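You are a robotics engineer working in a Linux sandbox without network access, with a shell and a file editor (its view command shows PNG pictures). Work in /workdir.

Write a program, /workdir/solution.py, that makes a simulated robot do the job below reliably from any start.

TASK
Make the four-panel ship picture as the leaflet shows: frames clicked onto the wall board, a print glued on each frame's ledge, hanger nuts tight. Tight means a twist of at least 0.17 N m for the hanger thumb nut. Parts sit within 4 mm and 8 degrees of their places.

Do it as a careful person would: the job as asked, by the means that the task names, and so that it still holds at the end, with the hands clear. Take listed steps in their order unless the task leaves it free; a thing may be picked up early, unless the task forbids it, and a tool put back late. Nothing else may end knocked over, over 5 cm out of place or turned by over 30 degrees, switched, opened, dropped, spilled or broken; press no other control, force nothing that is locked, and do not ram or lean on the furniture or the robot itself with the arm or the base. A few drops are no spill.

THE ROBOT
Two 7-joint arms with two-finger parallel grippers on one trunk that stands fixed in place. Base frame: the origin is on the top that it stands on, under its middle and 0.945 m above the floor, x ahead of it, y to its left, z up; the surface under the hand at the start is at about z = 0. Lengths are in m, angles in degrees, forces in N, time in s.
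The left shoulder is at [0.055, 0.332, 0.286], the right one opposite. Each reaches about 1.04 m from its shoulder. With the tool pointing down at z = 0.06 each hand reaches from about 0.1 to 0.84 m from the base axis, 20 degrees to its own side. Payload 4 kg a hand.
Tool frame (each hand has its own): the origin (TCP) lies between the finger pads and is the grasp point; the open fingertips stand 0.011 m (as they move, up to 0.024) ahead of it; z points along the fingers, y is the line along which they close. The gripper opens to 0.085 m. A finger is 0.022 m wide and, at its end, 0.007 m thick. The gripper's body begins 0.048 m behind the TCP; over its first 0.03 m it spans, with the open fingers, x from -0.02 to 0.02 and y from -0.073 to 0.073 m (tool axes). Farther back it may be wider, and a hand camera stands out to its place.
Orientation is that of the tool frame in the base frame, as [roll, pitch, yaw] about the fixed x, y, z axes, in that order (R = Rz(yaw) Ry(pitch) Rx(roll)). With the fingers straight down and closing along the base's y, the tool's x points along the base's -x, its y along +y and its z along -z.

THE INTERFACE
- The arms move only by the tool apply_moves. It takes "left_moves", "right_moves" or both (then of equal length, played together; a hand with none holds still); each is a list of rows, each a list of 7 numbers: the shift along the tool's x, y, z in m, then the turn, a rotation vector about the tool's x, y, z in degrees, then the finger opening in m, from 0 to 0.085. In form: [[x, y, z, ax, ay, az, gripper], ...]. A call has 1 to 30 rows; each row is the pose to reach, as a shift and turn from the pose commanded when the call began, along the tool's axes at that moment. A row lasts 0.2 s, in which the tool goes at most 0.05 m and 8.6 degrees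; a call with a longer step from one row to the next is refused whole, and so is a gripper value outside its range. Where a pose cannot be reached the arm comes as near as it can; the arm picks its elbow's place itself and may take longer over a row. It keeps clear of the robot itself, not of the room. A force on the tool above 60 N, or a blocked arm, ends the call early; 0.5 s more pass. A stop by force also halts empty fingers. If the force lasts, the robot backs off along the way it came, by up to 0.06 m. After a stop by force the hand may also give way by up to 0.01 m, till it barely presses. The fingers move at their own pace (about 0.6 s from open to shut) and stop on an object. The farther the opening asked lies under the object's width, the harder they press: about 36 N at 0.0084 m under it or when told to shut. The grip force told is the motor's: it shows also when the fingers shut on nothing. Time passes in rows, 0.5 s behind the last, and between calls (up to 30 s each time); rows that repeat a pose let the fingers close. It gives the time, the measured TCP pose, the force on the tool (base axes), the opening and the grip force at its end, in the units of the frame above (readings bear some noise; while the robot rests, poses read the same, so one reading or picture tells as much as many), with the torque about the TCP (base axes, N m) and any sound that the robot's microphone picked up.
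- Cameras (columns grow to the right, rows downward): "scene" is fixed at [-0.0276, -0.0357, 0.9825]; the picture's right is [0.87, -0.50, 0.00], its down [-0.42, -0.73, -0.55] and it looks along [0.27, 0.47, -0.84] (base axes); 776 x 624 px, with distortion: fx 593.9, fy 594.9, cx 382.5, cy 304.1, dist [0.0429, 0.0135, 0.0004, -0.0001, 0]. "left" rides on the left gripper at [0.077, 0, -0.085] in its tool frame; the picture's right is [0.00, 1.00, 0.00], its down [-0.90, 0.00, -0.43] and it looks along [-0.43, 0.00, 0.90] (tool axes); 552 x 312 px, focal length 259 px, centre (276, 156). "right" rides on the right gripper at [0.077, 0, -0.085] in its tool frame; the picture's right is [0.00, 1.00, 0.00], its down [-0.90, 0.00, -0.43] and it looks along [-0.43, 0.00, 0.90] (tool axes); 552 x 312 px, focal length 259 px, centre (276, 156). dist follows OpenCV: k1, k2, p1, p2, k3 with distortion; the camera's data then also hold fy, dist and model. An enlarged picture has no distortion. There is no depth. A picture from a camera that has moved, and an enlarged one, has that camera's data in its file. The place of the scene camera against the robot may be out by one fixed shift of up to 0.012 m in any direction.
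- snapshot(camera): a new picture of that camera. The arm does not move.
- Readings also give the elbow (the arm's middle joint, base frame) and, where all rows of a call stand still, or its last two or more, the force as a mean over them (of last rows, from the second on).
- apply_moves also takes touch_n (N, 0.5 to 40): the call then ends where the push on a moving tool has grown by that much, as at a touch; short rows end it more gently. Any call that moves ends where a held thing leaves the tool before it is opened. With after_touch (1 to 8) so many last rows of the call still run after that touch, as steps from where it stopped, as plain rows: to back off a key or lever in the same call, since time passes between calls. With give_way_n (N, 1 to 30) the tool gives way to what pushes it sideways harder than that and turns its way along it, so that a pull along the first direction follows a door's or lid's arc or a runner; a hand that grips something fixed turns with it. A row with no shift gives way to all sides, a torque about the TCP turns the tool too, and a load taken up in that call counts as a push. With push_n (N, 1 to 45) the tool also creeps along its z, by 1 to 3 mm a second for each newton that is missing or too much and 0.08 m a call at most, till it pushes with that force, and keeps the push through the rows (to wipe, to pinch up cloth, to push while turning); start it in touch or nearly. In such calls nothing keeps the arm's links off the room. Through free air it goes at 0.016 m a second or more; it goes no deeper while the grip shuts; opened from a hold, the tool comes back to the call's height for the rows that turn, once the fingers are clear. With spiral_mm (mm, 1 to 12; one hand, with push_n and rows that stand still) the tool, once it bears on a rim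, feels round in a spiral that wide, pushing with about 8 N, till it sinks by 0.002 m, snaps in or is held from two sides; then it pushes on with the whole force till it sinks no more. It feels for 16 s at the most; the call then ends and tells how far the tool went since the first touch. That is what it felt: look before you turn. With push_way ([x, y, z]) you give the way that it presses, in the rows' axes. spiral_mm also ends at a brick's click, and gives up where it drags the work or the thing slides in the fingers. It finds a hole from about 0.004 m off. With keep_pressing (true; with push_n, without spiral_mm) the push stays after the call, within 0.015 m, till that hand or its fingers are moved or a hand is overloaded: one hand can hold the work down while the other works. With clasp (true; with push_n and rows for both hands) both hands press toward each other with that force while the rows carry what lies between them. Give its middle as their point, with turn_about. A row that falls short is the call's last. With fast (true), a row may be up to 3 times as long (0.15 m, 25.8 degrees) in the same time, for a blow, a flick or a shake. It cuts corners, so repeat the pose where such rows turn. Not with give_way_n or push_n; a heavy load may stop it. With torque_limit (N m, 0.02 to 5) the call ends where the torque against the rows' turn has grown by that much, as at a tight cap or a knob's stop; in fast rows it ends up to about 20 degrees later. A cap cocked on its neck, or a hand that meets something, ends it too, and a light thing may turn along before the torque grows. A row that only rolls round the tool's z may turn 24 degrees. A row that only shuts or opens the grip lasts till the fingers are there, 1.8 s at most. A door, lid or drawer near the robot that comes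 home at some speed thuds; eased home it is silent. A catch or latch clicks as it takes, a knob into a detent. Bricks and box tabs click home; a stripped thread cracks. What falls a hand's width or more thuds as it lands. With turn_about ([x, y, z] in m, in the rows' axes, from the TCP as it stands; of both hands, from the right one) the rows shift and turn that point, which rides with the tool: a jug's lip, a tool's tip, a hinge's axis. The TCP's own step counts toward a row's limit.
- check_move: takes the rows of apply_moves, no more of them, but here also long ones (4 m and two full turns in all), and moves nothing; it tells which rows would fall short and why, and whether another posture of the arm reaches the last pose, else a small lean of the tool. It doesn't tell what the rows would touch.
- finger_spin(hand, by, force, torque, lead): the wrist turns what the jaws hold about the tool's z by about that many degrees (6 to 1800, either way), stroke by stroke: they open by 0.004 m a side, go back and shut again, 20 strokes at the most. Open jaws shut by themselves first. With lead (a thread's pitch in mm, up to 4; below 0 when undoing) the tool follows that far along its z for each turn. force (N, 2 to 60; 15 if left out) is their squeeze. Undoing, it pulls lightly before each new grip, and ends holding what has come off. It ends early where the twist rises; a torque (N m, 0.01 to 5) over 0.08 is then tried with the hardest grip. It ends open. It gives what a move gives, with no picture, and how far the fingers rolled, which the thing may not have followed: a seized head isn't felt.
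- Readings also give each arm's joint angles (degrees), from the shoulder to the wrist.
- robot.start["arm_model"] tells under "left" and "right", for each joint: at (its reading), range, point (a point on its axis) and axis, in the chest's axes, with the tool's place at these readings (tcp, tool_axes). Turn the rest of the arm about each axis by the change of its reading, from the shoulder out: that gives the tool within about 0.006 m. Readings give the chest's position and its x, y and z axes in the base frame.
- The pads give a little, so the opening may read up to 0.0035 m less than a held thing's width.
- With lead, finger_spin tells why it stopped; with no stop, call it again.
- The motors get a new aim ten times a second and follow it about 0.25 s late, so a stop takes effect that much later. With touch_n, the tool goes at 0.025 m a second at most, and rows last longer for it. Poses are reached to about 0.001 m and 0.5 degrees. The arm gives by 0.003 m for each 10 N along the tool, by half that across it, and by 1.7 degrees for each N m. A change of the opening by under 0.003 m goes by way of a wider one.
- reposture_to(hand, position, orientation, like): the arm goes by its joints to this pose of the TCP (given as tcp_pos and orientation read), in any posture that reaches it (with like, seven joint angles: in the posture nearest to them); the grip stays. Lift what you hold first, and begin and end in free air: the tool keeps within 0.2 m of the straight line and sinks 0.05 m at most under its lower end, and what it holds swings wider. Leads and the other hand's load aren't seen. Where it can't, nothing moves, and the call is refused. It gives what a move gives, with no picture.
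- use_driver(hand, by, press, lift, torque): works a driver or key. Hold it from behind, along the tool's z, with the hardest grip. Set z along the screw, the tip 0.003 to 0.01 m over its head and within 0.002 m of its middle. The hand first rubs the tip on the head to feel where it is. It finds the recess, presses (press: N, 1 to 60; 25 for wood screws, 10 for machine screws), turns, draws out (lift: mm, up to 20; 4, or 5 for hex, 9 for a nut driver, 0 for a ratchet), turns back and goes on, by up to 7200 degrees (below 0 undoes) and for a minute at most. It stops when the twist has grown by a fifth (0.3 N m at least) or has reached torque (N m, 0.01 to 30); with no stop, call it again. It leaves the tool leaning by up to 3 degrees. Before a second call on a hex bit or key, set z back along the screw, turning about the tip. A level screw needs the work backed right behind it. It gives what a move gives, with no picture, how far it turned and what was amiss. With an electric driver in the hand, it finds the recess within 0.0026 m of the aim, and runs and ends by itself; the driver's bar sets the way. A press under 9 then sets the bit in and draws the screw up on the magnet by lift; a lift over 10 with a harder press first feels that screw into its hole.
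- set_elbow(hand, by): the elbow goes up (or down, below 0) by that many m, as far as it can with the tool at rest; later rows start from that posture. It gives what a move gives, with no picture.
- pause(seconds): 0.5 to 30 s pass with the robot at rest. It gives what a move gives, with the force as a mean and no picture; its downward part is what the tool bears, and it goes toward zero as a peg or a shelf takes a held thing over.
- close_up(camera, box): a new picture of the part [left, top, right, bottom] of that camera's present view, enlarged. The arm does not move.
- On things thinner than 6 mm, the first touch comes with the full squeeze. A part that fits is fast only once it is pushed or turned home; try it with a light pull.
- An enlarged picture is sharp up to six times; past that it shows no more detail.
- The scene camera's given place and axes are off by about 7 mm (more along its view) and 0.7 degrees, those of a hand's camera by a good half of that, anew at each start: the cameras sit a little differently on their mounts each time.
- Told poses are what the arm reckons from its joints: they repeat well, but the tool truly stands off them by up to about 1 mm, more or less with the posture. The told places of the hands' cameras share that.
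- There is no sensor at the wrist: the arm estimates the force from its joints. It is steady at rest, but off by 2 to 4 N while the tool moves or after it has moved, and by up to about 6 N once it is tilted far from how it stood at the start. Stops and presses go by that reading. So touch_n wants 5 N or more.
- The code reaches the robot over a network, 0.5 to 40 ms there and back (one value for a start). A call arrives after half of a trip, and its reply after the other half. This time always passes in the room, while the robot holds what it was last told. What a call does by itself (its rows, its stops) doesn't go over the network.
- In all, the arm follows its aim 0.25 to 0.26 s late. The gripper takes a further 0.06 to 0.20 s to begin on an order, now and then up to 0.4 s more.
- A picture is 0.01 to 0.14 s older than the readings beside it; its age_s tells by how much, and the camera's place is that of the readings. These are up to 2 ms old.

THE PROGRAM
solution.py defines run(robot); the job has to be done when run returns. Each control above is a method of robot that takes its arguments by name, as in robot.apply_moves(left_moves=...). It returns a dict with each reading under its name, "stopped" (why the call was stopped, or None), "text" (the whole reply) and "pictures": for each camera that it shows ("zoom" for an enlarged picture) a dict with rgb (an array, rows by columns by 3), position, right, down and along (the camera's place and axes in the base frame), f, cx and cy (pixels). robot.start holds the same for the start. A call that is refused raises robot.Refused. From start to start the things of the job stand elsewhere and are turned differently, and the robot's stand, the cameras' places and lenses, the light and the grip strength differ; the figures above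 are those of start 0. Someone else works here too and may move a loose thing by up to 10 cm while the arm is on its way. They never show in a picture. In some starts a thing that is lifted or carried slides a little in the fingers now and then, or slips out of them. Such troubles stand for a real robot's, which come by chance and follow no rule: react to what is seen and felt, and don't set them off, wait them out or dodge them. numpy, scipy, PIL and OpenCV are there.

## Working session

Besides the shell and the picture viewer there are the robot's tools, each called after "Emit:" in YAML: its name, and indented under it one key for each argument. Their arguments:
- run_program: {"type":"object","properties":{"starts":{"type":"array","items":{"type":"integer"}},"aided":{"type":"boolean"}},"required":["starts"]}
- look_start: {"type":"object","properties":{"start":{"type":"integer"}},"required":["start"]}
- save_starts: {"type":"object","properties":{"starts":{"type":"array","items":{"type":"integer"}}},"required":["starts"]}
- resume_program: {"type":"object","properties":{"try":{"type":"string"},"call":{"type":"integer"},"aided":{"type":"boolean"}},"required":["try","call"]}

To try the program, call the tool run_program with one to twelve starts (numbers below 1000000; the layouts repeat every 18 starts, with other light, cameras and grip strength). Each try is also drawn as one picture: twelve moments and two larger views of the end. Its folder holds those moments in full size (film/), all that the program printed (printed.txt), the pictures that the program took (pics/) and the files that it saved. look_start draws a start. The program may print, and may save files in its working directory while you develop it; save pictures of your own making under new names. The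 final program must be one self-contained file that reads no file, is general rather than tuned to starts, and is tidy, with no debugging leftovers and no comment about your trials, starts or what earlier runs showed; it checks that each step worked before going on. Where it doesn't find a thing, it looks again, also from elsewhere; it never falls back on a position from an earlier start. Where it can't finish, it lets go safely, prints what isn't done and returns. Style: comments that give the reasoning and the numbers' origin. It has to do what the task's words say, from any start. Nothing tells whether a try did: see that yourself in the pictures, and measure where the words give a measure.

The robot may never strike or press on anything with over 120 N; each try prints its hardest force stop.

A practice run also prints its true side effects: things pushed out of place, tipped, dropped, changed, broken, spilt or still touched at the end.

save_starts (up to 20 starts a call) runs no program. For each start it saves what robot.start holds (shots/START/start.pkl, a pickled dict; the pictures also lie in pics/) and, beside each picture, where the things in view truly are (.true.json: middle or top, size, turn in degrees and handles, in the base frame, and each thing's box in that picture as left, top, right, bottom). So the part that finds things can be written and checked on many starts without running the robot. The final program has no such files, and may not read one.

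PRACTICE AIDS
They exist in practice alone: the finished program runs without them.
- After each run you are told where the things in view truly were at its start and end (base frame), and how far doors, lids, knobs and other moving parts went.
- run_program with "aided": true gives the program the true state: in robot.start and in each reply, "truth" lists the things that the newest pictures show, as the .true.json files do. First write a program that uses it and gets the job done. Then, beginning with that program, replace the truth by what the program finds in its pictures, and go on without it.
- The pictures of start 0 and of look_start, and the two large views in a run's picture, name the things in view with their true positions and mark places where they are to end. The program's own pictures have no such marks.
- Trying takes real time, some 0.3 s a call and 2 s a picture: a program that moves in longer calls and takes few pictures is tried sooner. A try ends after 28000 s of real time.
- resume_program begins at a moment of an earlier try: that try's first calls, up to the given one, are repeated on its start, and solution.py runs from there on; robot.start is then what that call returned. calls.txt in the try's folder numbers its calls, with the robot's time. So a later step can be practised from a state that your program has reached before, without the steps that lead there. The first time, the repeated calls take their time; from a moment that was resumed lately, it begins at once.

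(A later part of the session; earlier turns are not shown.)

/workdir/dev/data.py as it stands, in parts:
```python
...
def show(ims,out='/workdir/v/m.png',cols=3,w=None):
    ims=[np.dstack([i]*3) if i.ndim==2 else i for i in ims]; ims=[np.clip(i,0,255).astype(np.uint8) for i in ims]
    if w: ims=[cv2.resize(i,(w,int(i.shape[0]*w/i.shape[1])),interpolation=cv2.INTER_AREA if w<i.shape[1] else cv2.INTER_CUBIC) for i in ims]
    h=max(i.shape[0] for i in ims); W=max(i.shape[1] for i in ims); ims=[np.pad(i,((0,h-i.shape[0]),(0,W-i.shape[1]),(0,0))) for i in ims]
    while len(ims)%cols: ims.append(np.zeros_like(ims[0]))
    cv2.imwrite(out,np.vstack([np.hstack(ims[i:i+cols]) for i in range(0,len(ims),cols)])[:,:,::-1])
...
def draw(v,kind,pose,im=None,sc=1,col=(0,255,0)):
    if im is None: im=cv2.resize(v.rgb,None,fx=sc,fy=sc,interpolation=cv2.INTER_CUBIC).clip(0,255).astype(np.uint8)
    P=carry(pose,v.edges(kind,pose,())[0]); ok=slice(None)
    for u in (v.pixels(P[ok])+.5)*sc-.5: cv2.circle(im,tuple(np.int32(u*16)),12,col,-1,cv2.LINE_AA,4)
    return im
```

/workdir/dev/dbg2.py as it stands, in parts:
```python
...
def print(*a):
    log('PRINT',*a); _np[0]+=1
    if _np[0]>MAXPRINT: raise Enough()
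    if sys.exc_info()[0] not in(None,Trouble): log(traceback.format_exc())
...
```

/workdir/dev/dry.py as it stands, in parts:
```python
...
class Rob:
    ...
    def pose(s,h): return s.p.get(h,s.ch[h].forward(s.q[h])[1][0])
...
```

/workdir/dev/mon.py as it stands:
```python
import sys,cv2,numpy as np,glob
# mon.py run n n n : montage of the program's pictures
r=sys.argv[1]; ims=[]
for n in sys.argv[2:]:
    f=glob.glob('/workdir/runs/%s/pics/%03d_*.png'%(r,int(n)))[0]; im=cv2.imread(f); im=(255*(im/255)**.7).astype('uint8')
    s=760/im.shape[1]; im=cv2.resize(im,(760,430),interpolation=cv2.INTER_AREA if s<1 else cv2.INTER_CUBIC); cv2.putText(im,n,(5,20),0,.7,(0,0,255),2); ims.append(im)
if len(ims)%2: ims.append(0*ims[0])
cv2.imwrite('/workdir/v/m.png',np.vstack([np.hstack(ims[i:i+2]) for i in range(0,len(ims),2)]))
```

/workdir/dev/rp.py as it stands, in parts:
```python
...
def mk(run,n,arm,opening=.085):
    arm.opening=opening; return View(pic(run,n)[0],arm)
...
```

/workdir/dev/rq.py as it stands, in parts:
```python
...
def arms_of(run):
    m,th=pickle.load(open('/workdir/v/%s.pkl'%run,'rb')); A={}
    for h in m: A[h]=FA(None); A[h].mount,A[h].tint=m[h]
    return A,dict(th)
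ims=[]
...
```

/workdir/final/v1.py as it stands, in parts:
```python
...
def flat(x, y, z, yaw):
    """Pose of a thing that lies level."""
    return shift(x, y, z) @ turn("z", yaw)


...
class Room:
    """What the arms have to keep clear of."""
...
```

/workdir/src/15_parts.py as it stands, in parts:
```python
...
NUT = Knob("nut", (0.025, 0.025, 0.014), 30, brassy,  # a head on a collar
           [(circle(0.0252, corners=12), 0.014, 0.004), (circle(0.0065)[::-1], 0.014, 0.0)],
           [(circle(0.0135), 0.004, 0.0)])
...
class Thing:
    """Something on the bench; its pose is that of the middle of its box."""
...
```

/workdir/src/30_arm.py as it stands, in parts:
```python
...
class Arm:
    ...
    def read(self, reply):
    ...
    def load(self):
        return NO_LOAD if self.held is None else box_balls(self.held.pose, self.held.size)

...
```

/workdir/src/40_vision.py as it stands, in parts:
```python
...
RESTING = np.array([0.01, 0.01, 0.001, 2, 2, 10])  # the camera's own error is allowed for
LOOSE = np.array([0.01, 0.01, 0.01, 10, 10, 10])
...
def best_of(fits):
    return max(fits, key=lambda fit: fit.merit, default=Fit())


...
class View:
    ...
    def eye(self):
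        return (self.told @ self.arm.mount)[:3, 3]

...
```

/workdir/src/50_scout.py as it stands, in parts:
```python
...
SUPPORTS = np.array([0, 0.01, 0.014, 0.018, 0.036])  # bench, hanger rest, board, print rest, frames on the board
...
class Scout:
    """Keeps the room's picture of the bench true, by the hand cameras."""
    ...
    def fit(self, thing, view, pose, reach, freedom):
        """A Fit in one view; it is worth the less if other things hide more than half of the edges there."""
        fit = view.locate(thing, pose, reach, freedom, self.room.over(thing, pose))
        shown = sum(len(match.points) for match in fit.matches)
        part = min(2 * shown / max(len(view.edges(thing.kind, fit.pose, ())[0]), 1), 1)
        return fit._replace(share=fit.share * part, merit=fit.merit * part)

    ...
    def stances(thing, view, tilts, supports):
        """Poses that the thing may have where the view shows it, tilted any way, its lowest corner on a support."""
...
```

View /workdir/v/m.png

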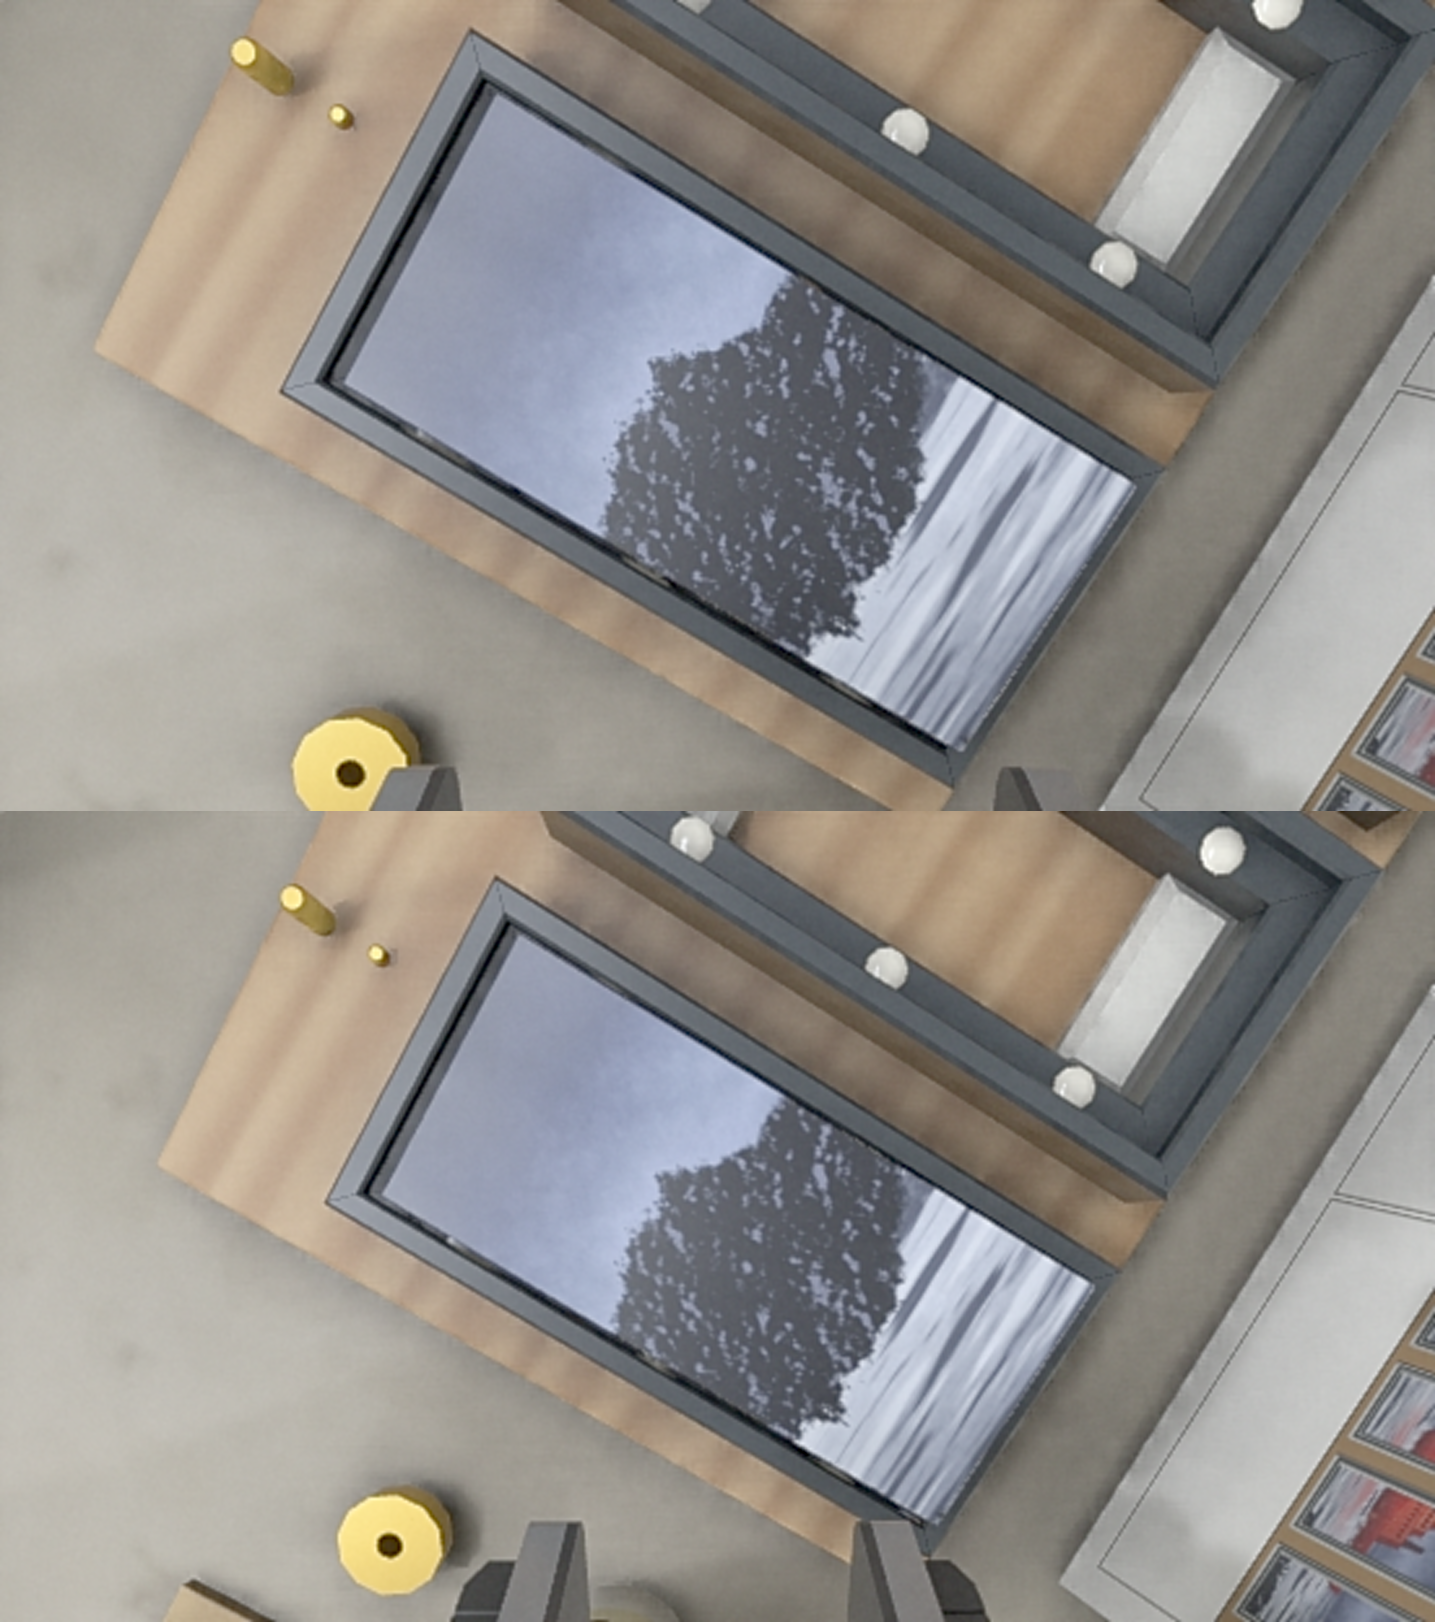

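```bash
cd /workdir; cat runs/046_start218/printed.txt; ls runs/046_start218/film; ls runs/046_start218/pics | grep png | sort -n | tail -42 | tr '\n' ' '; python3 - <<'E'
import json,glob,numpy as np,os,cv2
P=np.array([.069,.067,.012]); out=[]
for f in sorted(glob.glob('/workdir/runs/046_start218/pics/*.json'),key=lambda f:int(os.path.basename(f).split('_')[0])):
    n=int(os.path.basename(f).split('_')[0])
    if n<800 or 'true' in f: continue
    d=json.load(open(f)); r=P-d['position']; z=r@d['along']; u=d['cx']+d['f']*(r@d['right'])/z; v=d['cy']+d['f']*(r@d['down'])/z
    if z>0 and 10<u<542 and 10<v<302: out.append((n,int(u),int(v),round(z,2),'z' if 'zoom' in f else ''))
print(len(out),out[:30],out[-12:])
E
```

```text
click on frame 4: the frame has slipped
glue on the rock print: the right arm was stopped: stopped in row 8 (right hand): the held thing left the tool; the commanded pose is now the measured one
put on hanger 2: the hanger has slipped
put on nut 2: the left arm was stopped: stopped (left hand): the held thing left the tool; the commanded pose is now the measured one
put on nut 2: the nut is not to be found
put on nut 2: the nut is not to be found
put on nut 2: the nut is not to be found
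put on nut 2: the nut is not to be found
put on nut 2: the nut is not to be found
put on nut 2: the nut is not to be found
put on nut 2: the nut is not to be found
put on nut 2: the nut is not to be found
put on nut 2: the nut is out of reach
Not done: put on nut 2; tighten nut 2
00_0s.png
01_170s.png
02_354s.png
03_840s.png
04_1428s.png
05_2168s.png
06_2982s.png
07_4072s.png
08_5041s.png
09_6205s.png
10_7249s.png
11_8568s.png
3284_left.png 3287_left.png 3289_zoom.png 3291_zoom.png 3294_left.png 3297_left.png 3299_zoom.png 3301_zoom.png 3304_left.png 3306_left.png 3308_left.png 3310_zoom.png 3312_zoom.png 3314_left.png 3316_left.png 3318_left.png 3320_left.png 3323_zoom.png 3326_left.png 3328_left.png 3330_left.png 3332_zoom.png 3335_left.png 3338_left.png 3340_zoom.png 3342_zoom.png 3345_left.png 3348_left.png 3350_zoom.png 3352_zoom.png 3355_zoom.png 3359_left.png 3361_left.png 3363_left.png 3365_zoom.png 3368_zoom.png 3370_left.png 3372_left.png 3374_left.png 3376_left.png 3379_zoom.png 3381_zoom.png 456 [(822, 428, 276, np.float64(0.54), ''), (851, 220, 192, np.float64(0.51), ''), (856, 255, 158, np.float64(0.19), 'z'), (858, 229, 10, np.float64(0.45), ''), (860, 265, 150, np.float64(0.19), 'z'), (868, 332, 48, np.float64(0.46), ''), (870, 438, 48, np.float64(0.46), ''), (872, 327, 169, np.float64(0.5), ''), (876, 426, 168, np.float64(0.5), ''), (878, 227, 270, np.float64(0.54), ''), (880, 135, 270, np.float64(0.54), ''), (899, 529, 49, np.float64(0.46), ''), (902, 270, 146, np.float64(0.19), 'z'), (905, 429, 275, np.float64(0.54), ''), (907, 135, 271, np.float64(0.54), ''), (909, 125, 167, np.float64(0.5), ''), (912, 253, 160, np.float64(0.19), 'z'), (917, 227, 270, np.float64(0.54), ''), (919, 333, 48, np.float64(0.46), ''), (924, 426, 168, np.float64(0.5), ''), (934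, 327, 168, np.float64(0.5), ''), (965, 257, 165, np.float64(0.19), 'z'), (971, 332, 48, np.float64(0.46), ''), (973, 278, 157, np.float64(0.19), 'z'), (975, 439, 48, np.float64(0.46), ''), (977, 328, 168, np.float64(0.5), ''), (979, 426, 168, np.float64(0.5), ''), (981, 227, 270, np.float64(0.54), ''), (983, 136, 270, np.float64(0.54), ''), (1003, 429, 275, np.float64(0.54), '')] [(3323, 267, 146, np.float64(0.19), 'z'), (3328, 227, 270, np.float64(0.54), ''), (3330, 333, 48, np.float64(0.46), ''), (3332, 275, 157, np.float64(0.19), 'z'), (3338, 426, 169, np.float64(0.5), ''), (3348, 328, 169, np.float64(0.5), ''), (3370, 427, 275, np.float64(0.54), ''), (3372, 427, 275, np.float64(0.54), ''), (3374, 136, 270, np.float64(0.54), ''), (3376, 125, 167, np.float64(0.5), ''), (3379, 260, 147, np.float64(0.19), 'z'), (3381, 263, 140, np.float64(0.19), 'z')]
```

```bash
cd /workdir; python3 dev/mon.py 046_start218 822 851 856 860 902 912 973 3381; ls runs/046_start218/pics | grep png | sort -n | awk -F_ '$1>790 && $1<915' | tr '\n' ' '
```

```text
816_zoom.png 818_zoom.png 820_zoom.png 822_left.png 826_zoom.png 830_zoom.png 835_zoom.png 837_zoom.png 846_zoom.png 849_zoom.png 851_left.png 853_zoom.png 856_zoom.png 858_left.png 860_zoom.png 863_zoom.png 865_zoom.png 868_left.png 870_left.png 872_left.png 874_zoom.png 876_left.png 878_left.png 880_left.png 882_left.png 884_left.png 886_left.png 888_left.png 890_left.png 892_left.png 895_zoom.png 897_zoom.png 899_left.png 902_zoom.png 905_left.png 907_left.png 909_left.png 912_zoom.png 
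```

View /workdir/v/m.png

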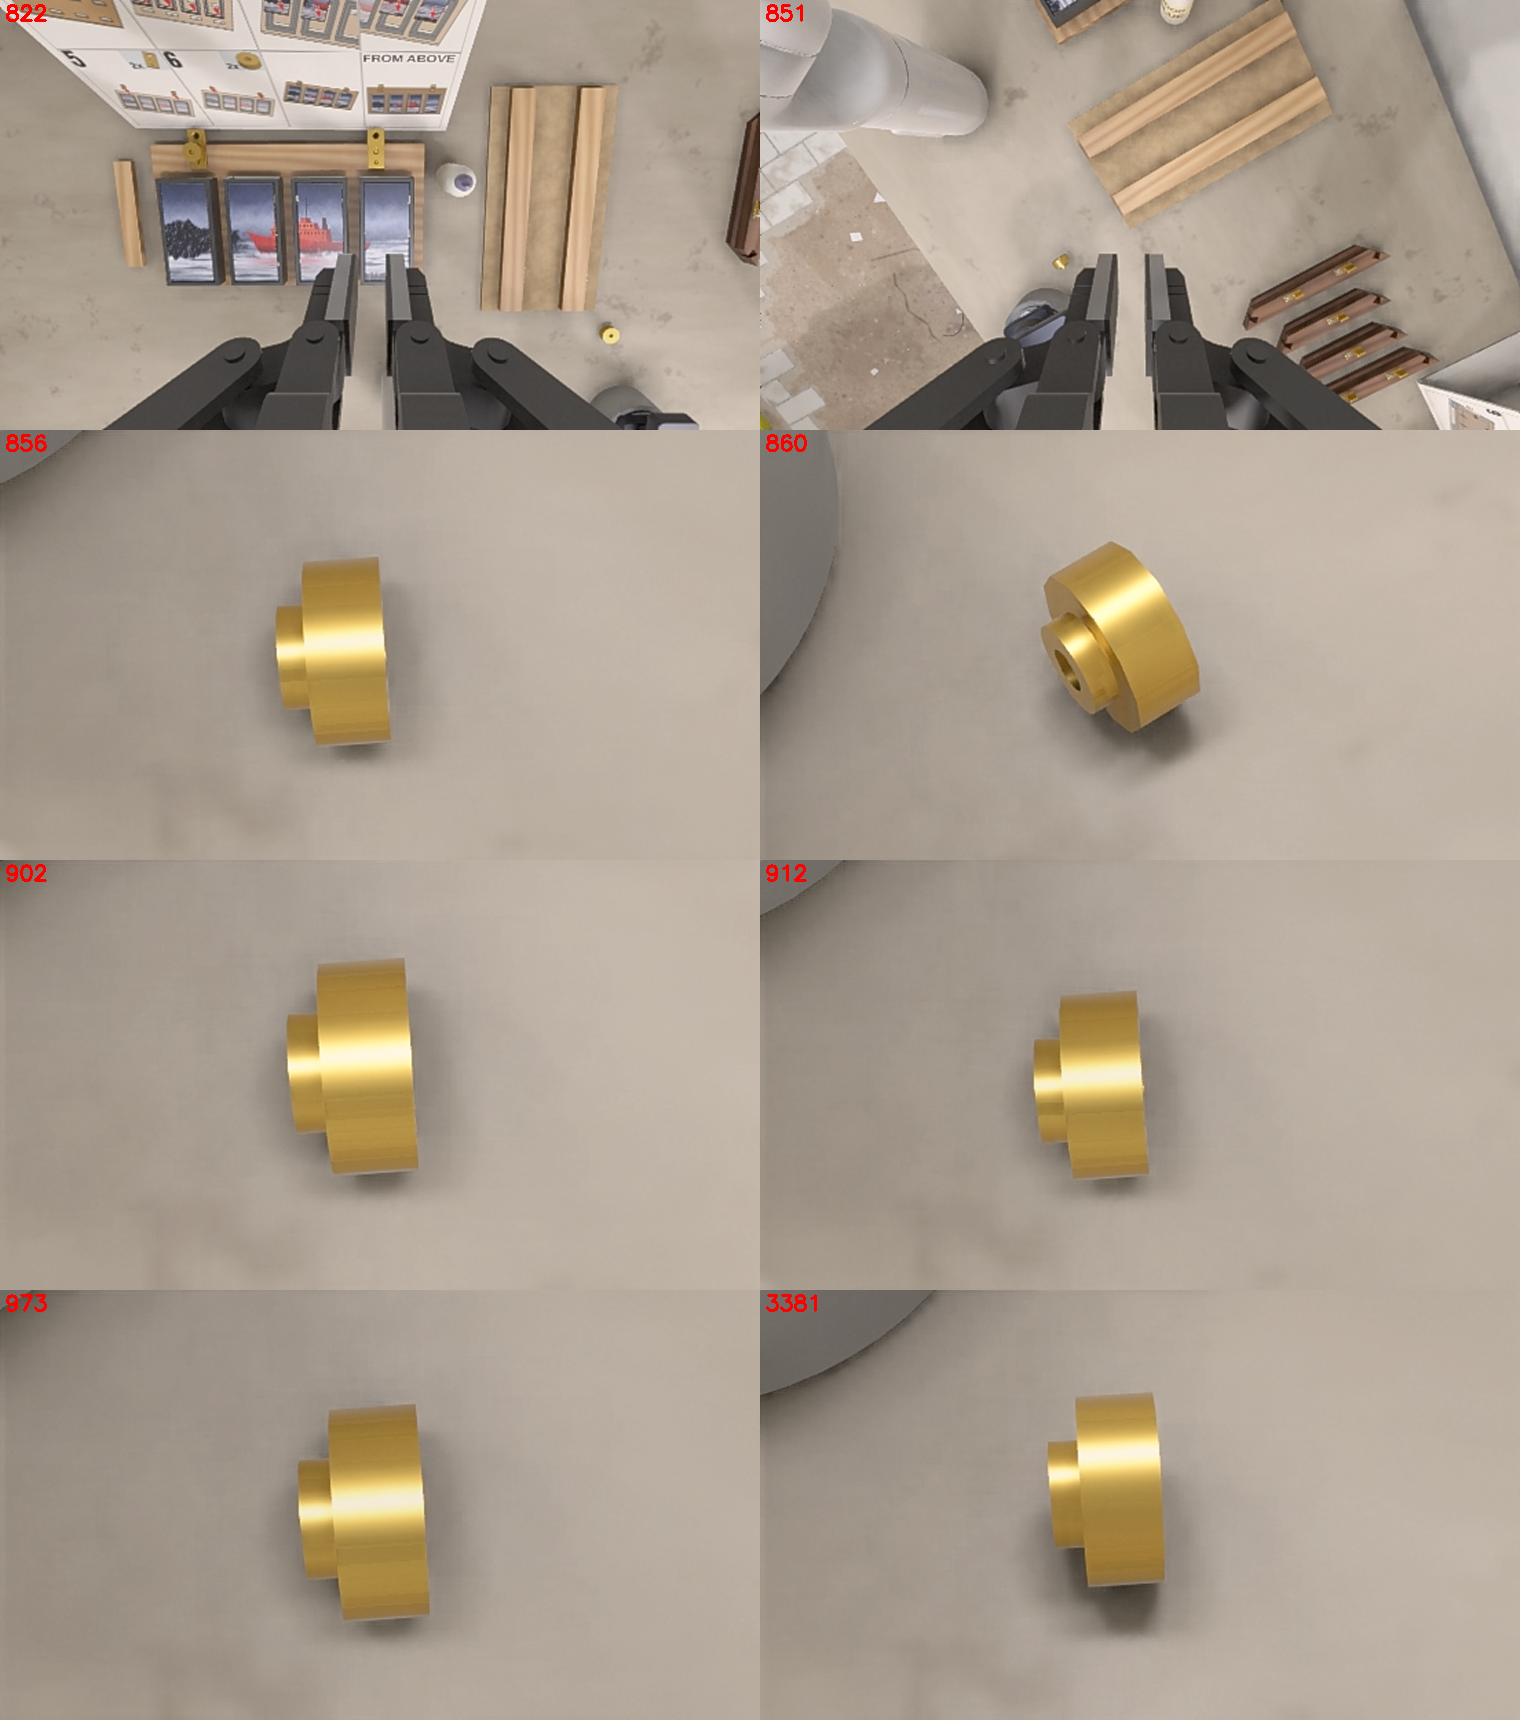

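```bash
cd /workdir; for r in 041_start57 041_start72 041_start55; do echo == $r; grep -h "PRINT\|STEP\|END\|ENOUGH\|~inspect\|~pick\|FAILED" runs/$r/log.txt | tail -14 | cut -c1-170; done; OMP_NUM_THREADS=1 python3 dev/rp.py 046_start218 | head -3; cat dev/st.py; cat dev/dry.py | cut -c1-220
```

```text
== 041_start57
    ~inspect nut from [176, 657, 7] True | vs truth [1.1, -0.2, 0.0] yaw -0.4 tilt 0/180
    ~pick nut at [0.176, 0.657, 0.007] left cost 5 tilt 0 final True
    ~inspect nut from [409, 619, 31] True | vs truth [0.0, -0.1, -4.0] yaw 0.1 tilt 0/180
STEP 18 tighten nut 1 call 201 t 0
    ~inspect nut from [409, 619, 31] True | vs truth [-0.0, 0.0, -4.0] yaw 0.3 tilt 0/180
PRINT tighten nut 1: the nut does not get tight
    ~inspect nut from [409, 620, 31] True | vs truth [0.6, 0.8, -4.0] yaw -0.6 tilt 0/180
PRINT tighten nut 1: the nut does not get tight
    ~inspect nut from [409, 620, 31] True | vs truth [0.1, -0.1, -4.0] yaw 0.3 tilt 0/180
PRINT tighten nut 1: the nut does not get tight
    ~inspect nut from [409, 621, 31] True | vs truth [0.7, 0.4, -4.0] yaw 0.1 tilt 0/180
PRINT tighten nut 1: the nut does not get tight
    ~inspect nut from [409, 621, 31] True | vs truth [0.8, 0.9, -4.0] yaw 0.3 tilt 0/180
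ENOUGH
== 041_start72
    ~inspect nut from [166, 636, 7] True | vs truth [5.9, -4.1, -9.0] yaw -3.0 tilt 0/150
    ~pick nut at [0.166, 0.636, 0.007] left cost 7 tilt 0 final True
    ~inspect nut from [409, 620, 31] True | vs truth [0.8, 0.4, -4.0] yaw -0.4 tilt 0/180
STEP 18 tighten nut 1 call 182 t 0
    ~inspect nut from [409, 620, 31] True | vs truth [1.0, 0.3, -4.0] yaw -0.6 tilt 0/180
PRINT tighten nut 1: the nut does not get tight
    ~inspect nut from [408, 620, 31] True | vs truth [0.4, 0.8, -4.0] yaw -0.4 tilt 0/180
PRINT tighten nut 1: the nut does not get tight
    ~inspect nut from [408, 621, 31] True | vs truth [0.3, 0.4, -4.0] yaw 0.5 tilt 0/180
PRINT tighten nut 1: the nut does not get tight
    ~inspect nut from [408, 621, 31] True | vs truth [0.2, -0.7, -4.0] yaw -0.3 tilt 0/180
PRINT tighten nut 1: the nut does not get tight
    ~inspect nut from [407, 622, 31] True | vs truth [1.2, 0.2, -4.0] yaw -0.5 tilt 0/180
ENOUGH
== 041_start55
    ~pick hanger at [0.07, 0.733, 0.002] left cost 16 tilt 0 final True
    ~inspect hanger from [406, 342, 16] True | vs truth [-0.1, 0.6, 0.0] yaw -0.1 tilt 0/0
STEP 17 put on nut 1 call 693 t 0
    ~pick nut at [0.24, 0.218, 0.007] left cost 16 tilt 12 final True
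    ~inspect nut from [398, 583, 31] True | vs truth [0.7, 0.8, 0.3] yaw 0.2 tilt 1/0
STEP 18 tighten nut 1 call 717 t 0
    ~inspect nut from [398, 583, 31] True | vs truth [0.9, 0.8, 0.0] yaw -0.1 tilt 1/0
STEP 19 put on nut 2 call 822 t 1511
    ~pick nut at [0.137, 0.245, 0.007] right cost 28 tilt 12 final True
    ~inspect nut from [402, 343, 31] True | vs truth [-0.5, -1.8, 0.9] yaw -0.8 tilt 1/0
STEP 20 tighten nut 2 call 852 t 0
    ~inspect nut from [401, 342, 31] True | vs truth [-0.6, -1.7, -0.2] yaw 0.3 tilt 1/0
STEP 21 leave the glue in its place call 990 t 1822
END 22 22
left [ 2.6  0.2 -4.6] [-0.1   0.16 -0.02]
right [-3.7  0.9  3.1] [0.38 0.25 0.11]
board [0.3203 0.5052 0.007 ] -89.7
# load a state file offline: job,i = state('038_start156',17)
import glob,sys,types,pickle,os
src=''.join(open(f).read() for f in sorted(glob.glob('/workdir/src/[0-9]*.py')))
exec(compile(src,'src','exec'))
np.set_printoptions(precision=3,suppress=True,linewidth=200)
KINDS=dict(BOARD=BOARD,FRAME=FRAME,PRINT=PRINT,HANGER=HANGER,NUT=NUT,BOTTLE=BOTTLE,HANGER_REST=HANGER_REST,PRINT_REST=PRINT_REST,LEAFLET=LEAFLET,PRINT_BACK=PRINT_BACK,STUD=STUD,MOUNTED_FRAME=MOUNTED_FRAME)
class Un(pickle.Unpickler):
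    def persistent_load(s,k): return framed(k[1]) if type(k) is tuple else None if k=='robot' else KINDS.get(k) or globals()[k]
    def find_class(s,m,n): return globals()[n] if 'run_path' in m else super().find_class(m,n)
def state(run,i):
    f=glob.glob('/workdir/runs/%s/state%02d_*.pkl'%(run,i))[0]
    return Un(open(f,'rb')).load()[0]
# kinematic dry run of the job, no vision:  dry.py layouts [seed]
exec(open('/workdir/dev/data.py').read())
import os,inspect,traceback,multiprocessing as mp
class Rob:
    class Refused(Exception): pass
    def __init__(s,n):
        s.start=Fake(n).start; s.ch={h:Chain(s.start,h) for h in('left','right')}
        s.q={h:np.array(s.start[h+'_joint angles'],float) for h in s.ch}; s.w={h:.085 for h in s.ch}; s.t=0; s.t0=time.process_time(); s.p={}; s.turned=0; s.tw=0; s.out=[]; s.carries=[]
    def pose(s,h): return s.p.get(h,s.ch[h].forward(s.q[h])[1][0])
    def reply(s,stopped=None):
        r=dict(text='heard: snap',stopped=stopped,time_s=s.t+time.process_time()-s.t0)
        for h in s.ch:
            p=s.pose(h); r.update({h+'_tcp_pos':p[:3,3],h+'_orientation':Rotation.from_matrix(p[:3,:3]).as_euler('xyz',degrees=True),h+'_joint angles':s.q[h],h+'_gripper_width':s.w[h],h+'_grip_force':20*(s.w[h]==.0325),h
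        return r
    def reposture_to(s,hand,position,orientation,like): s.t+=1.5+np.abs(s.q[hand]-like).max()/25; s.q[hand]=np.array(like); s.p.pop(hand,0); return s.reply()
    def apply_moves(s,**k):
        h='left' if 'left_moves' in k else 'right'; rows=k[h+'_moves']; p0=s.pose(h); assert len(rows)<=30; prev=np.eye(4)
        for r in rows:
            m=pose_of(r[:3],Rotation.from_rotvec(r[3:6],degrees=True).as_matrix()); d=inverse(prev)@m; prev=m
            assert norm(d[:3,3])<.05 and norm(rotvec_of(d))<8.6,('long row',d)
            q=s.ch[h].solve(p0@m,s.q[h][2],np.sign(s.q[h][5]))
            if not s.ch[h].slack(q)>-.5: s.out.append('  UNREACH %s %s %s'%(h,np.round(q),[f.function for f in inspect.stack()[2:6]]))
            if np.isfinite(q).all(): s.q[h]=q
        s.p[h]=p0@m; s.w[h]=rows[-1][6]; s.t+=.5+.2*len(rows); s.tw=s.tw+1 if s.w[h]==0 else 0; s.w[h]+=.001*(s.tw>8)
        if 'torque_limit' in k:
            s.turned+=norm(rows[-1][3:6])
            if s.turned>2160: s.turned=0; return s.reply('torque')
        return s.reply()
class V:
    def __init__(s,arm): s.tool=arm.pose
    def match(s,kind,pose,*a,**k): return None,pose,1
    def locate(s,thing,pose,*a,**k): return Fit([],pose,1,1)
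    def marks(s,p): return 1
    def dabs(s,p): return 6
    def motif(s,pose): return V.name,pose
Arm.picture=lambda s,*a: V(s)
Arm.holds=lambda s,g: True
adjust=lambda m,p,f: p
def _insp(s,t):
    s.look(t.pose[:3,3],max(.2,1.9*t.kind.radius)); t.doubtful=False; return True
Scout.inspect=_insp
_creep=Arm.creep
def creep(s,pose,force=None,step=0):
    f=inspect.stack()[1].function
    if f=='offer' and force or f=='feel': pose=shift(z=.006)@pose
    if f=='set_down': pose=shift(z=.02)@pose
    if f=='dab': _creep(s,pose@shift(z=-.009)); return .01
    return _creep(s,pose,6)
Arm.creep=creep
_route=Arm.route
def route(s,goal):
    t=time.process_time(); r=_route(s,goal)
    if s.held is not None and s.held.kind is not BOTTLE:
        q=np.vstack([np.linspace(a,b,20) for a,b in zip([s.joints]+r[:-1],r)]); T=s.chain.forward(q)[1]; L=T@s.held.pose
        if os.environ.get('CARRY')=='2' and T[:,2,3].max()>.22: s.robot.out.append('  rror '+str(np.round(np.array([s.joints]+r)))+str(np.round(T[[0,-1],:3,3],3))+str([np.round(t.pose[:2,3],3) for t in s.room.things if t
        s.robot.carries.append((s.held.kind.name[0],round(100*T[:,2,3].max()),round(max(tilt_of(l) for l in L)),len(r),round(np.abs(np.diff(q,axis=0)).max(1).sum()),round(time.process_time()-t,1)))
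    return r
Arm.route=route
EXTRA=json.load(open('/workdir/dev/extra.json'))
def layout(n):
    T=lay.truth(n)
    for u in EXTRA.get(str(n),[]):
        if not any(u['name']==t['name'] and norm(np.subtract(u['centre'],t['centre']))<.02 for t in T): T.append(u)
    return T
def one(a):
    n,seed=a; rob=Rob(n); rob.start={**rob.start,**rob.reply()}; job=Job(rob); out=rob.out; rng=np.random.default_rng(seed*100+n)
    def survey(s):
        for t in layout(n):
            if t['name'] in KIND:
                k=KIND[t['name']]; p=tpose(t)
                if k is BOARD: p[2,3]=.007
                if k is HANGER_REST: p=p@turn('z',90)
                s.room.things.append(Thing(k,p,t['name'] if k is PRINT else None))
                if k is PRINT: s.room.things.append(Thing(PRINT_REST,p@shift(z=-.0165)))
            if 'ship' in t['name']: s.room.leaflet=flat(t['centre'][0]-.0965,t['centre'][1],0,t['yaw']+90)
        s.board=next(t for t in s.room.things if t.kind is BOARD); b=s.board.pose; s.scout.middle=b[1,3]
        if s.room.leaflet is None: s.room.leaflet=flat(max(carry(b,np.c_[rectangle(.37,.2),np.zeros(4)])[:,0])+.02,b[1,3],0,0)
        s.scout.extent=[t.pose for t in s.room.things]
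        for k,c in((BOTTLE,1),(NUT,2),(HANGER,2),(FRAME,4)):
            while sum(t.kind is k for t in s.room.things)<c:
                t=Thing(k,None); sp=s.spots(t,shift(.4,b[1,3]+(.3 if k in(FRAME,HANGER) else -.5)))[0]; t.pose=sp[0]; s.room.things.append(t); out.append('  (made up %s at %s)'%(k.name,t.pose[:2,3]))
        if seed:
            for t in s.room.things:
                if t.kind in(BOTTLE,NUT,HANGER,FRAME) and rng.random()<.5:
                    for _ in range(30):
                        d=rng.uniform(-.1,.1,2); p=shift(*d)@t.pose@turn('z',rng.uniform(-30,30)); p[2,3]=t.size[2]/2; pts=carry(p,t.kind.points); pts[:,2]=.005
                        if norm(d)<.1 and all(to_box(pts,o.pose,o.size).min()>.012 for o in s.room.things if o is not t) and s.room.distance(pts,[t]).min()>.02 and min(norm((pts-a.chain.foot)[:,:2]).min() for a in s.arms
    _tp=job.turning_plan
    def tp(n):
        r=_tp(n); out.append('  turn %s cost %.0f tilt %.0f stroke %d'%(r[0].arm.side,r[0].cost,180-tilt_of(r[0].pose),r[1])); return r
    job.turning_plan=tp
    job.survey=lambda: survey(job)
    _pick=job.pick
    def pick(t,plan):
        V.name=t.name
        if plan.arm and (plan.cost>25 or not plan.grip.final): out.append('  pick %s at %s by %s cost %.0f tilt %.0f %s'%(t.name,np.round(t.pose[:2,3],2),plan.arm.side,plan.cost,180-tilt_of(plan.pose),'' if plan.grip.fin
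        return _pick(t,plan)
    job.pick=pick; _sd=job.set_down
    def sd(a,T):
        if a.held.kind is BOTTLE: out.append('  bottle %s moved %s'%(np.round(T[0][:2,3],3),np.round((T[0]-job.origins[BOTTLE])[:2,3],3)))
        if a.held.kind is not BOTTLE: out.append('  set down %s %s'%(a.held.name,T[0][:2,3]))
        return _sd(a,T)
    job.set_down=sd
    global print; print=lambda *a: out.append('  '+' '.join(map(str,a))); t0=time.process_time(); times=[]
    try:
        for st in job.steps():
            t=rob.t; S=os.environ.get('SCEN',''); T=job.room.things
            def free(th):
                sp=job.spots(Thing(PRINT,th.pose),shift(*rng.uniform([.1,-.4],[.5,.4])+[0,job.scout.middle])); return sp[0][rng.integers(len(sp[0]))]
            if 'flip' in S and st[0]=='glue on the bow print':
                th=next(t for t in T if t.name=='bow print'); th.pose=free(th); th.kind=PRINT_BACK
            if 'lie' in S and st[0]=='put the glue back':
                a=next(a for a in job.arms if a.held); th=a.held; a.held=None; T.append(th); a.grip(.06)
                p=job.board.pose@on_board(rng.uniform(-.1,.1),-.02,.055)@turn('z',rng.uniform(0,360)) if rng.random()<.5 else shift(z=.0165)@free(th)@turn('z',90)
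                th.pose=p@turn('y',90); out.append('  lies at %s nozzle %.0f'%(np.round(th.pose[:3,3],3),np.degrees(np.arctan2(th.pose[1,2],th.pose[0,2]))))
            if 'edge' in S and st[0]=='put on nut 1':
                th=next(t for t in T if t.kind is NUT); th.pose=shift(z=.0055)@th.pose@turn('z',rng.uniform(0,360))@turn('x',90)@turn('z',15)
            if not job.attempt(*st): out.append('  FAILED '+st[0]); break
            if os.environ.get('UNTIL')==st[0]: break
            if 'glue on' in st[0]: times.append(round(job.glue_age(st[3])))
        job.clear_hands()
    except Exception: out.append(traceback.format_exc()[-200:])
    if os.environ.get('CARRY'): return '%d: '%n+' '.join('%s%d/%d°/%dx%d/%.1f'%c for c in rob.carries if c[1]>13 or c[2]>20)+' | way %d cpu %.0f\n'%(sum(c[4] for c in rob.carries),sum(c[5] for c in rob.carries))+''.join(
    return '%d/%d: sim %.0f cpu %.0f %s gluer %s\n'%(n,seed,rob.t,time.process_time()-t0,times,'')+''.join(o+'\n' for o in dict.fromkeys(out))
if __name__=='__main__':
    cv2.setNumThreads(1)
    with mp.Pool(2) as P:
        for r in P.imap(one,[(n,s) for n in eval(sys.argv[1]) for s in eval(sys.argv[2] if len(sys.argv)>2 else '[0]')]): sys.stdout.write(r)
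```

```bash
cd /workdir; cat > dev/rq3.py <<'E'
exec(open('/workdir/dev/rq.py').read().split("ims=[]")[0])
run='046_start218'; A,th=arms_of(run); room=Room(); sc=Scout(room); ims=[]
for n in (856,860,902,912,973,965):
    v=mk(run,n,A['left'],.02); c=v.eye+(v.told[:3,:3]@np.r_[(np.array([276,156])-v.centre)/v.focal,1]); c=v.eye+(c-v.eye)*(.007-v.eye[2])/(c-v.eye)[2]
    t=Thing(NUT,flat(*c,0)); t0=time.process_time()
    lv=[sc.fit(t,v,p,.01,RESTING) for p in sc.stances(t,v,[0],SUPPORTS)]; f=best_of(lv)
    ln=[sc.fit(t,v,p,.008,LOOSE) for p in sc.stances(t,v,(65,90),(0.004,))]; g=best_of(ln)
    print(n,np.round(c,3),'level %.2f'%f.share,'lean %.2f/%.2f'%(g.share,g.merit),np.round(g.pose[:3,3],3),np.round(g.pose[:3,2],2),sorted([round(x.share,2) for x in ln])[::-1][:5],round(time.process_time()-t0,1))
    ims.append(draw(v,NUT,g.pose,sc=.9))
show(ims,cols=3)
E
OMP_NUM_THREADS=1 python3 dev/rq3.py; grep -h "PRINT.*nut" runs/03[6-9]*/log.txt runs/04*/log.txt runs/046*/printed.txt | cut -c1-110 | sort | uniq -c | sort -rn | head -20; ls dev/x4*; cat dev/x41.py | cut -c1-250
```

```text
856 [0.068 0.073 0.007] level 0.24 lean 0.84/0.58 [0.069 0.067 0.013] [-0.07  1.   -0.01] [np.float64(0.84), np.float64(0.77), np.float64(0.35), np.float64(0.3), np.float64(0.29)] 3.0
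860 [0.069 0.072 0.007] level 0.29 lean 0.92/0.64 [0.07  0.067 0.012] [-0.07  1.    0.  ] [np.float64(0.92), np.float64(0.59), np.float64(0.43), np.float64(0.39), np.float64(0.38)] 3.1
902 [0.07  0.07  0.007] level 0.23 lean 0.95/0.66 [0.07  0.068 0.014] [-0.07  1.    0.  ] [np.float64(0.95), np.float64(0.75), np.float64(0.38), np.float64(0.38), np.float64(0.34)] 3.1
912 [0.068 0.074 0.007] level 0.24 lean 0.80/0.55 [0.068 0.067 0.014] [-0.06  1.   -0.01] [np.float64(0.8), np.float64(0.79), np.float64(0.33), np.float64(0.32), np.float64(0.27)] 3.0
973 [0.068 0.069 0.007] level 0.22 lean 0.83/0.56 [0.07  0.068 0.014] [-0.07  1.    0.  ] [np.float64(0.83), np.float64(0.67), np.float64(0.47), np.float64(0.37), np.float64(0.36)] 3.1
965 [0.067 0.073 0.007] level 0.25 lean 0.87/0.60 [0.07  0.068 0.014] [-0.07  1.   -0.  ] [np.float64(0.87), np.float64(0.77), np.float64(0.38), np.float64(0.38), np.float64(0.32)] 3.0
      8 PRINT tighten nut 1: the nut does not get tight
      8 PRINT tighten nut 1: the fingers met something by the nut
      5 PRINT tighten nut 2: no hand can turn the nut
      5 PRINT put on nut 1: the nut does not sit in its place
      4 PRINT put on nut 1: the nut is out of reach
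      4 PRINT put on nut 1: the glue bottle is out of reach
      3 PRINT put on nut 1: the nut does not show in the fingers
      2 PRINT put on nut 2: the nut is not where it was
      2 PRINT put on nut 2: the nut does not sit in its place
      1 PRINT put on nut 2: the nut had to be turned over
      1 PRINT put on nut 2: the nut does not show in the fingers
      1 PRINT put on nut 2: the left arm was stopped: stopped (left hand): the held thing left the tool; the commanded
      1 PRINT put on nut 1: the nut had to be turned over
      1 PRINT put on nut 1: the nut does not go home
dev/x40.py
dev/x41.py
dev/x42.py
dev/x43.py

_cwd=os.getcwd(); _S=int(_cwd.split('start')[-1]) if 'start' in _cwd else -1
if _S in(0,54):
    MAXPRINT=22; SKIP={15,16,17,18,19,20}
    _bbm=Job.board_by_mark; _done=set()
    def _b(self,arm,kind,x):
        p=_bbm(self,arm,kind,x)
        if kind is PRINT and x not in _done:
            _done.add(x); e={0:[(0,.005,0),(.003,0,0),(0,-.006,0),(0,0,2.5)],54:[(.003,.004,0),(0,.0065,0),(-.0035,0,0),(0,-.004,-1.5)]}[_S][list(SLOTS).index(x)]
            log('    ~EXPERIMENT offset',e); c=shift(x,SLOT_Y); p=p@c@flat(e[0],e[1],0,e[2])@inverse(c)
        return p
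    Job.board_by_mark=_b
    def HOOK(job,i):
        if i in(8,10,12,14): report(job)
_mf=Job.misfit
def _mf2(self,part,frame):
    e=_mf(self,part,frame); log('    ~misfit',np.round((inverse(part.pose)@e@part.pose)[:2,3]*1e3,1),round(yaw_of(e),1)); report(self); return e
Job.misfit=_mf2
def flip(job,p,lean,falls):
    sp=job.spots(Thing(HANGER,p.pose),job.board.pose)[0][0]; h=lambda a: .0125*np.sin(np.radians(a))+.007*abs(np.cos(np.radians(a)))
    T,F=(np.array([shift(*sp[:2,3],h(l))@turn('z',a)@turn('x',l)@turn('z',r) for a in range(0,360,30) for r in range(0,360,30)]) for l in(lean,falls))
    p.pose=F[job.set_down(job.pick(p,job.plan(p,p.pose,T,False)),T)]; eyes=[]
    for i in range(8 if falls>100 else 1):
        v=job.scout.close_view(p,eyes); eyes.append(v.eye); tr(job.arms[0].robot,'thumb')
    log('    ~EXPERIMENT flipped',lean); job.scout.inspect(p)
if _S in(72,57):  # nut upside down
    MAXPRINT=22; SKIP=set(range(1,15))
    def HOOK(job,i):
        if i in(17,19):
            p=job.choose(NUT,job.board.pose)
            try:
                flip(job,p,84,90)
                for lean in(150,140,130):
                    try: flip(job,p,lean,180); break
                    except OutOfReach: log('    ~EXPERIMENT no plan',lean)
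            except Exception as e: log('    ~EXPERIMENT failed',e); job.recover()
            p.pose=flat(*p.pose[:2,3],.007,0); p.doubtful=True
```

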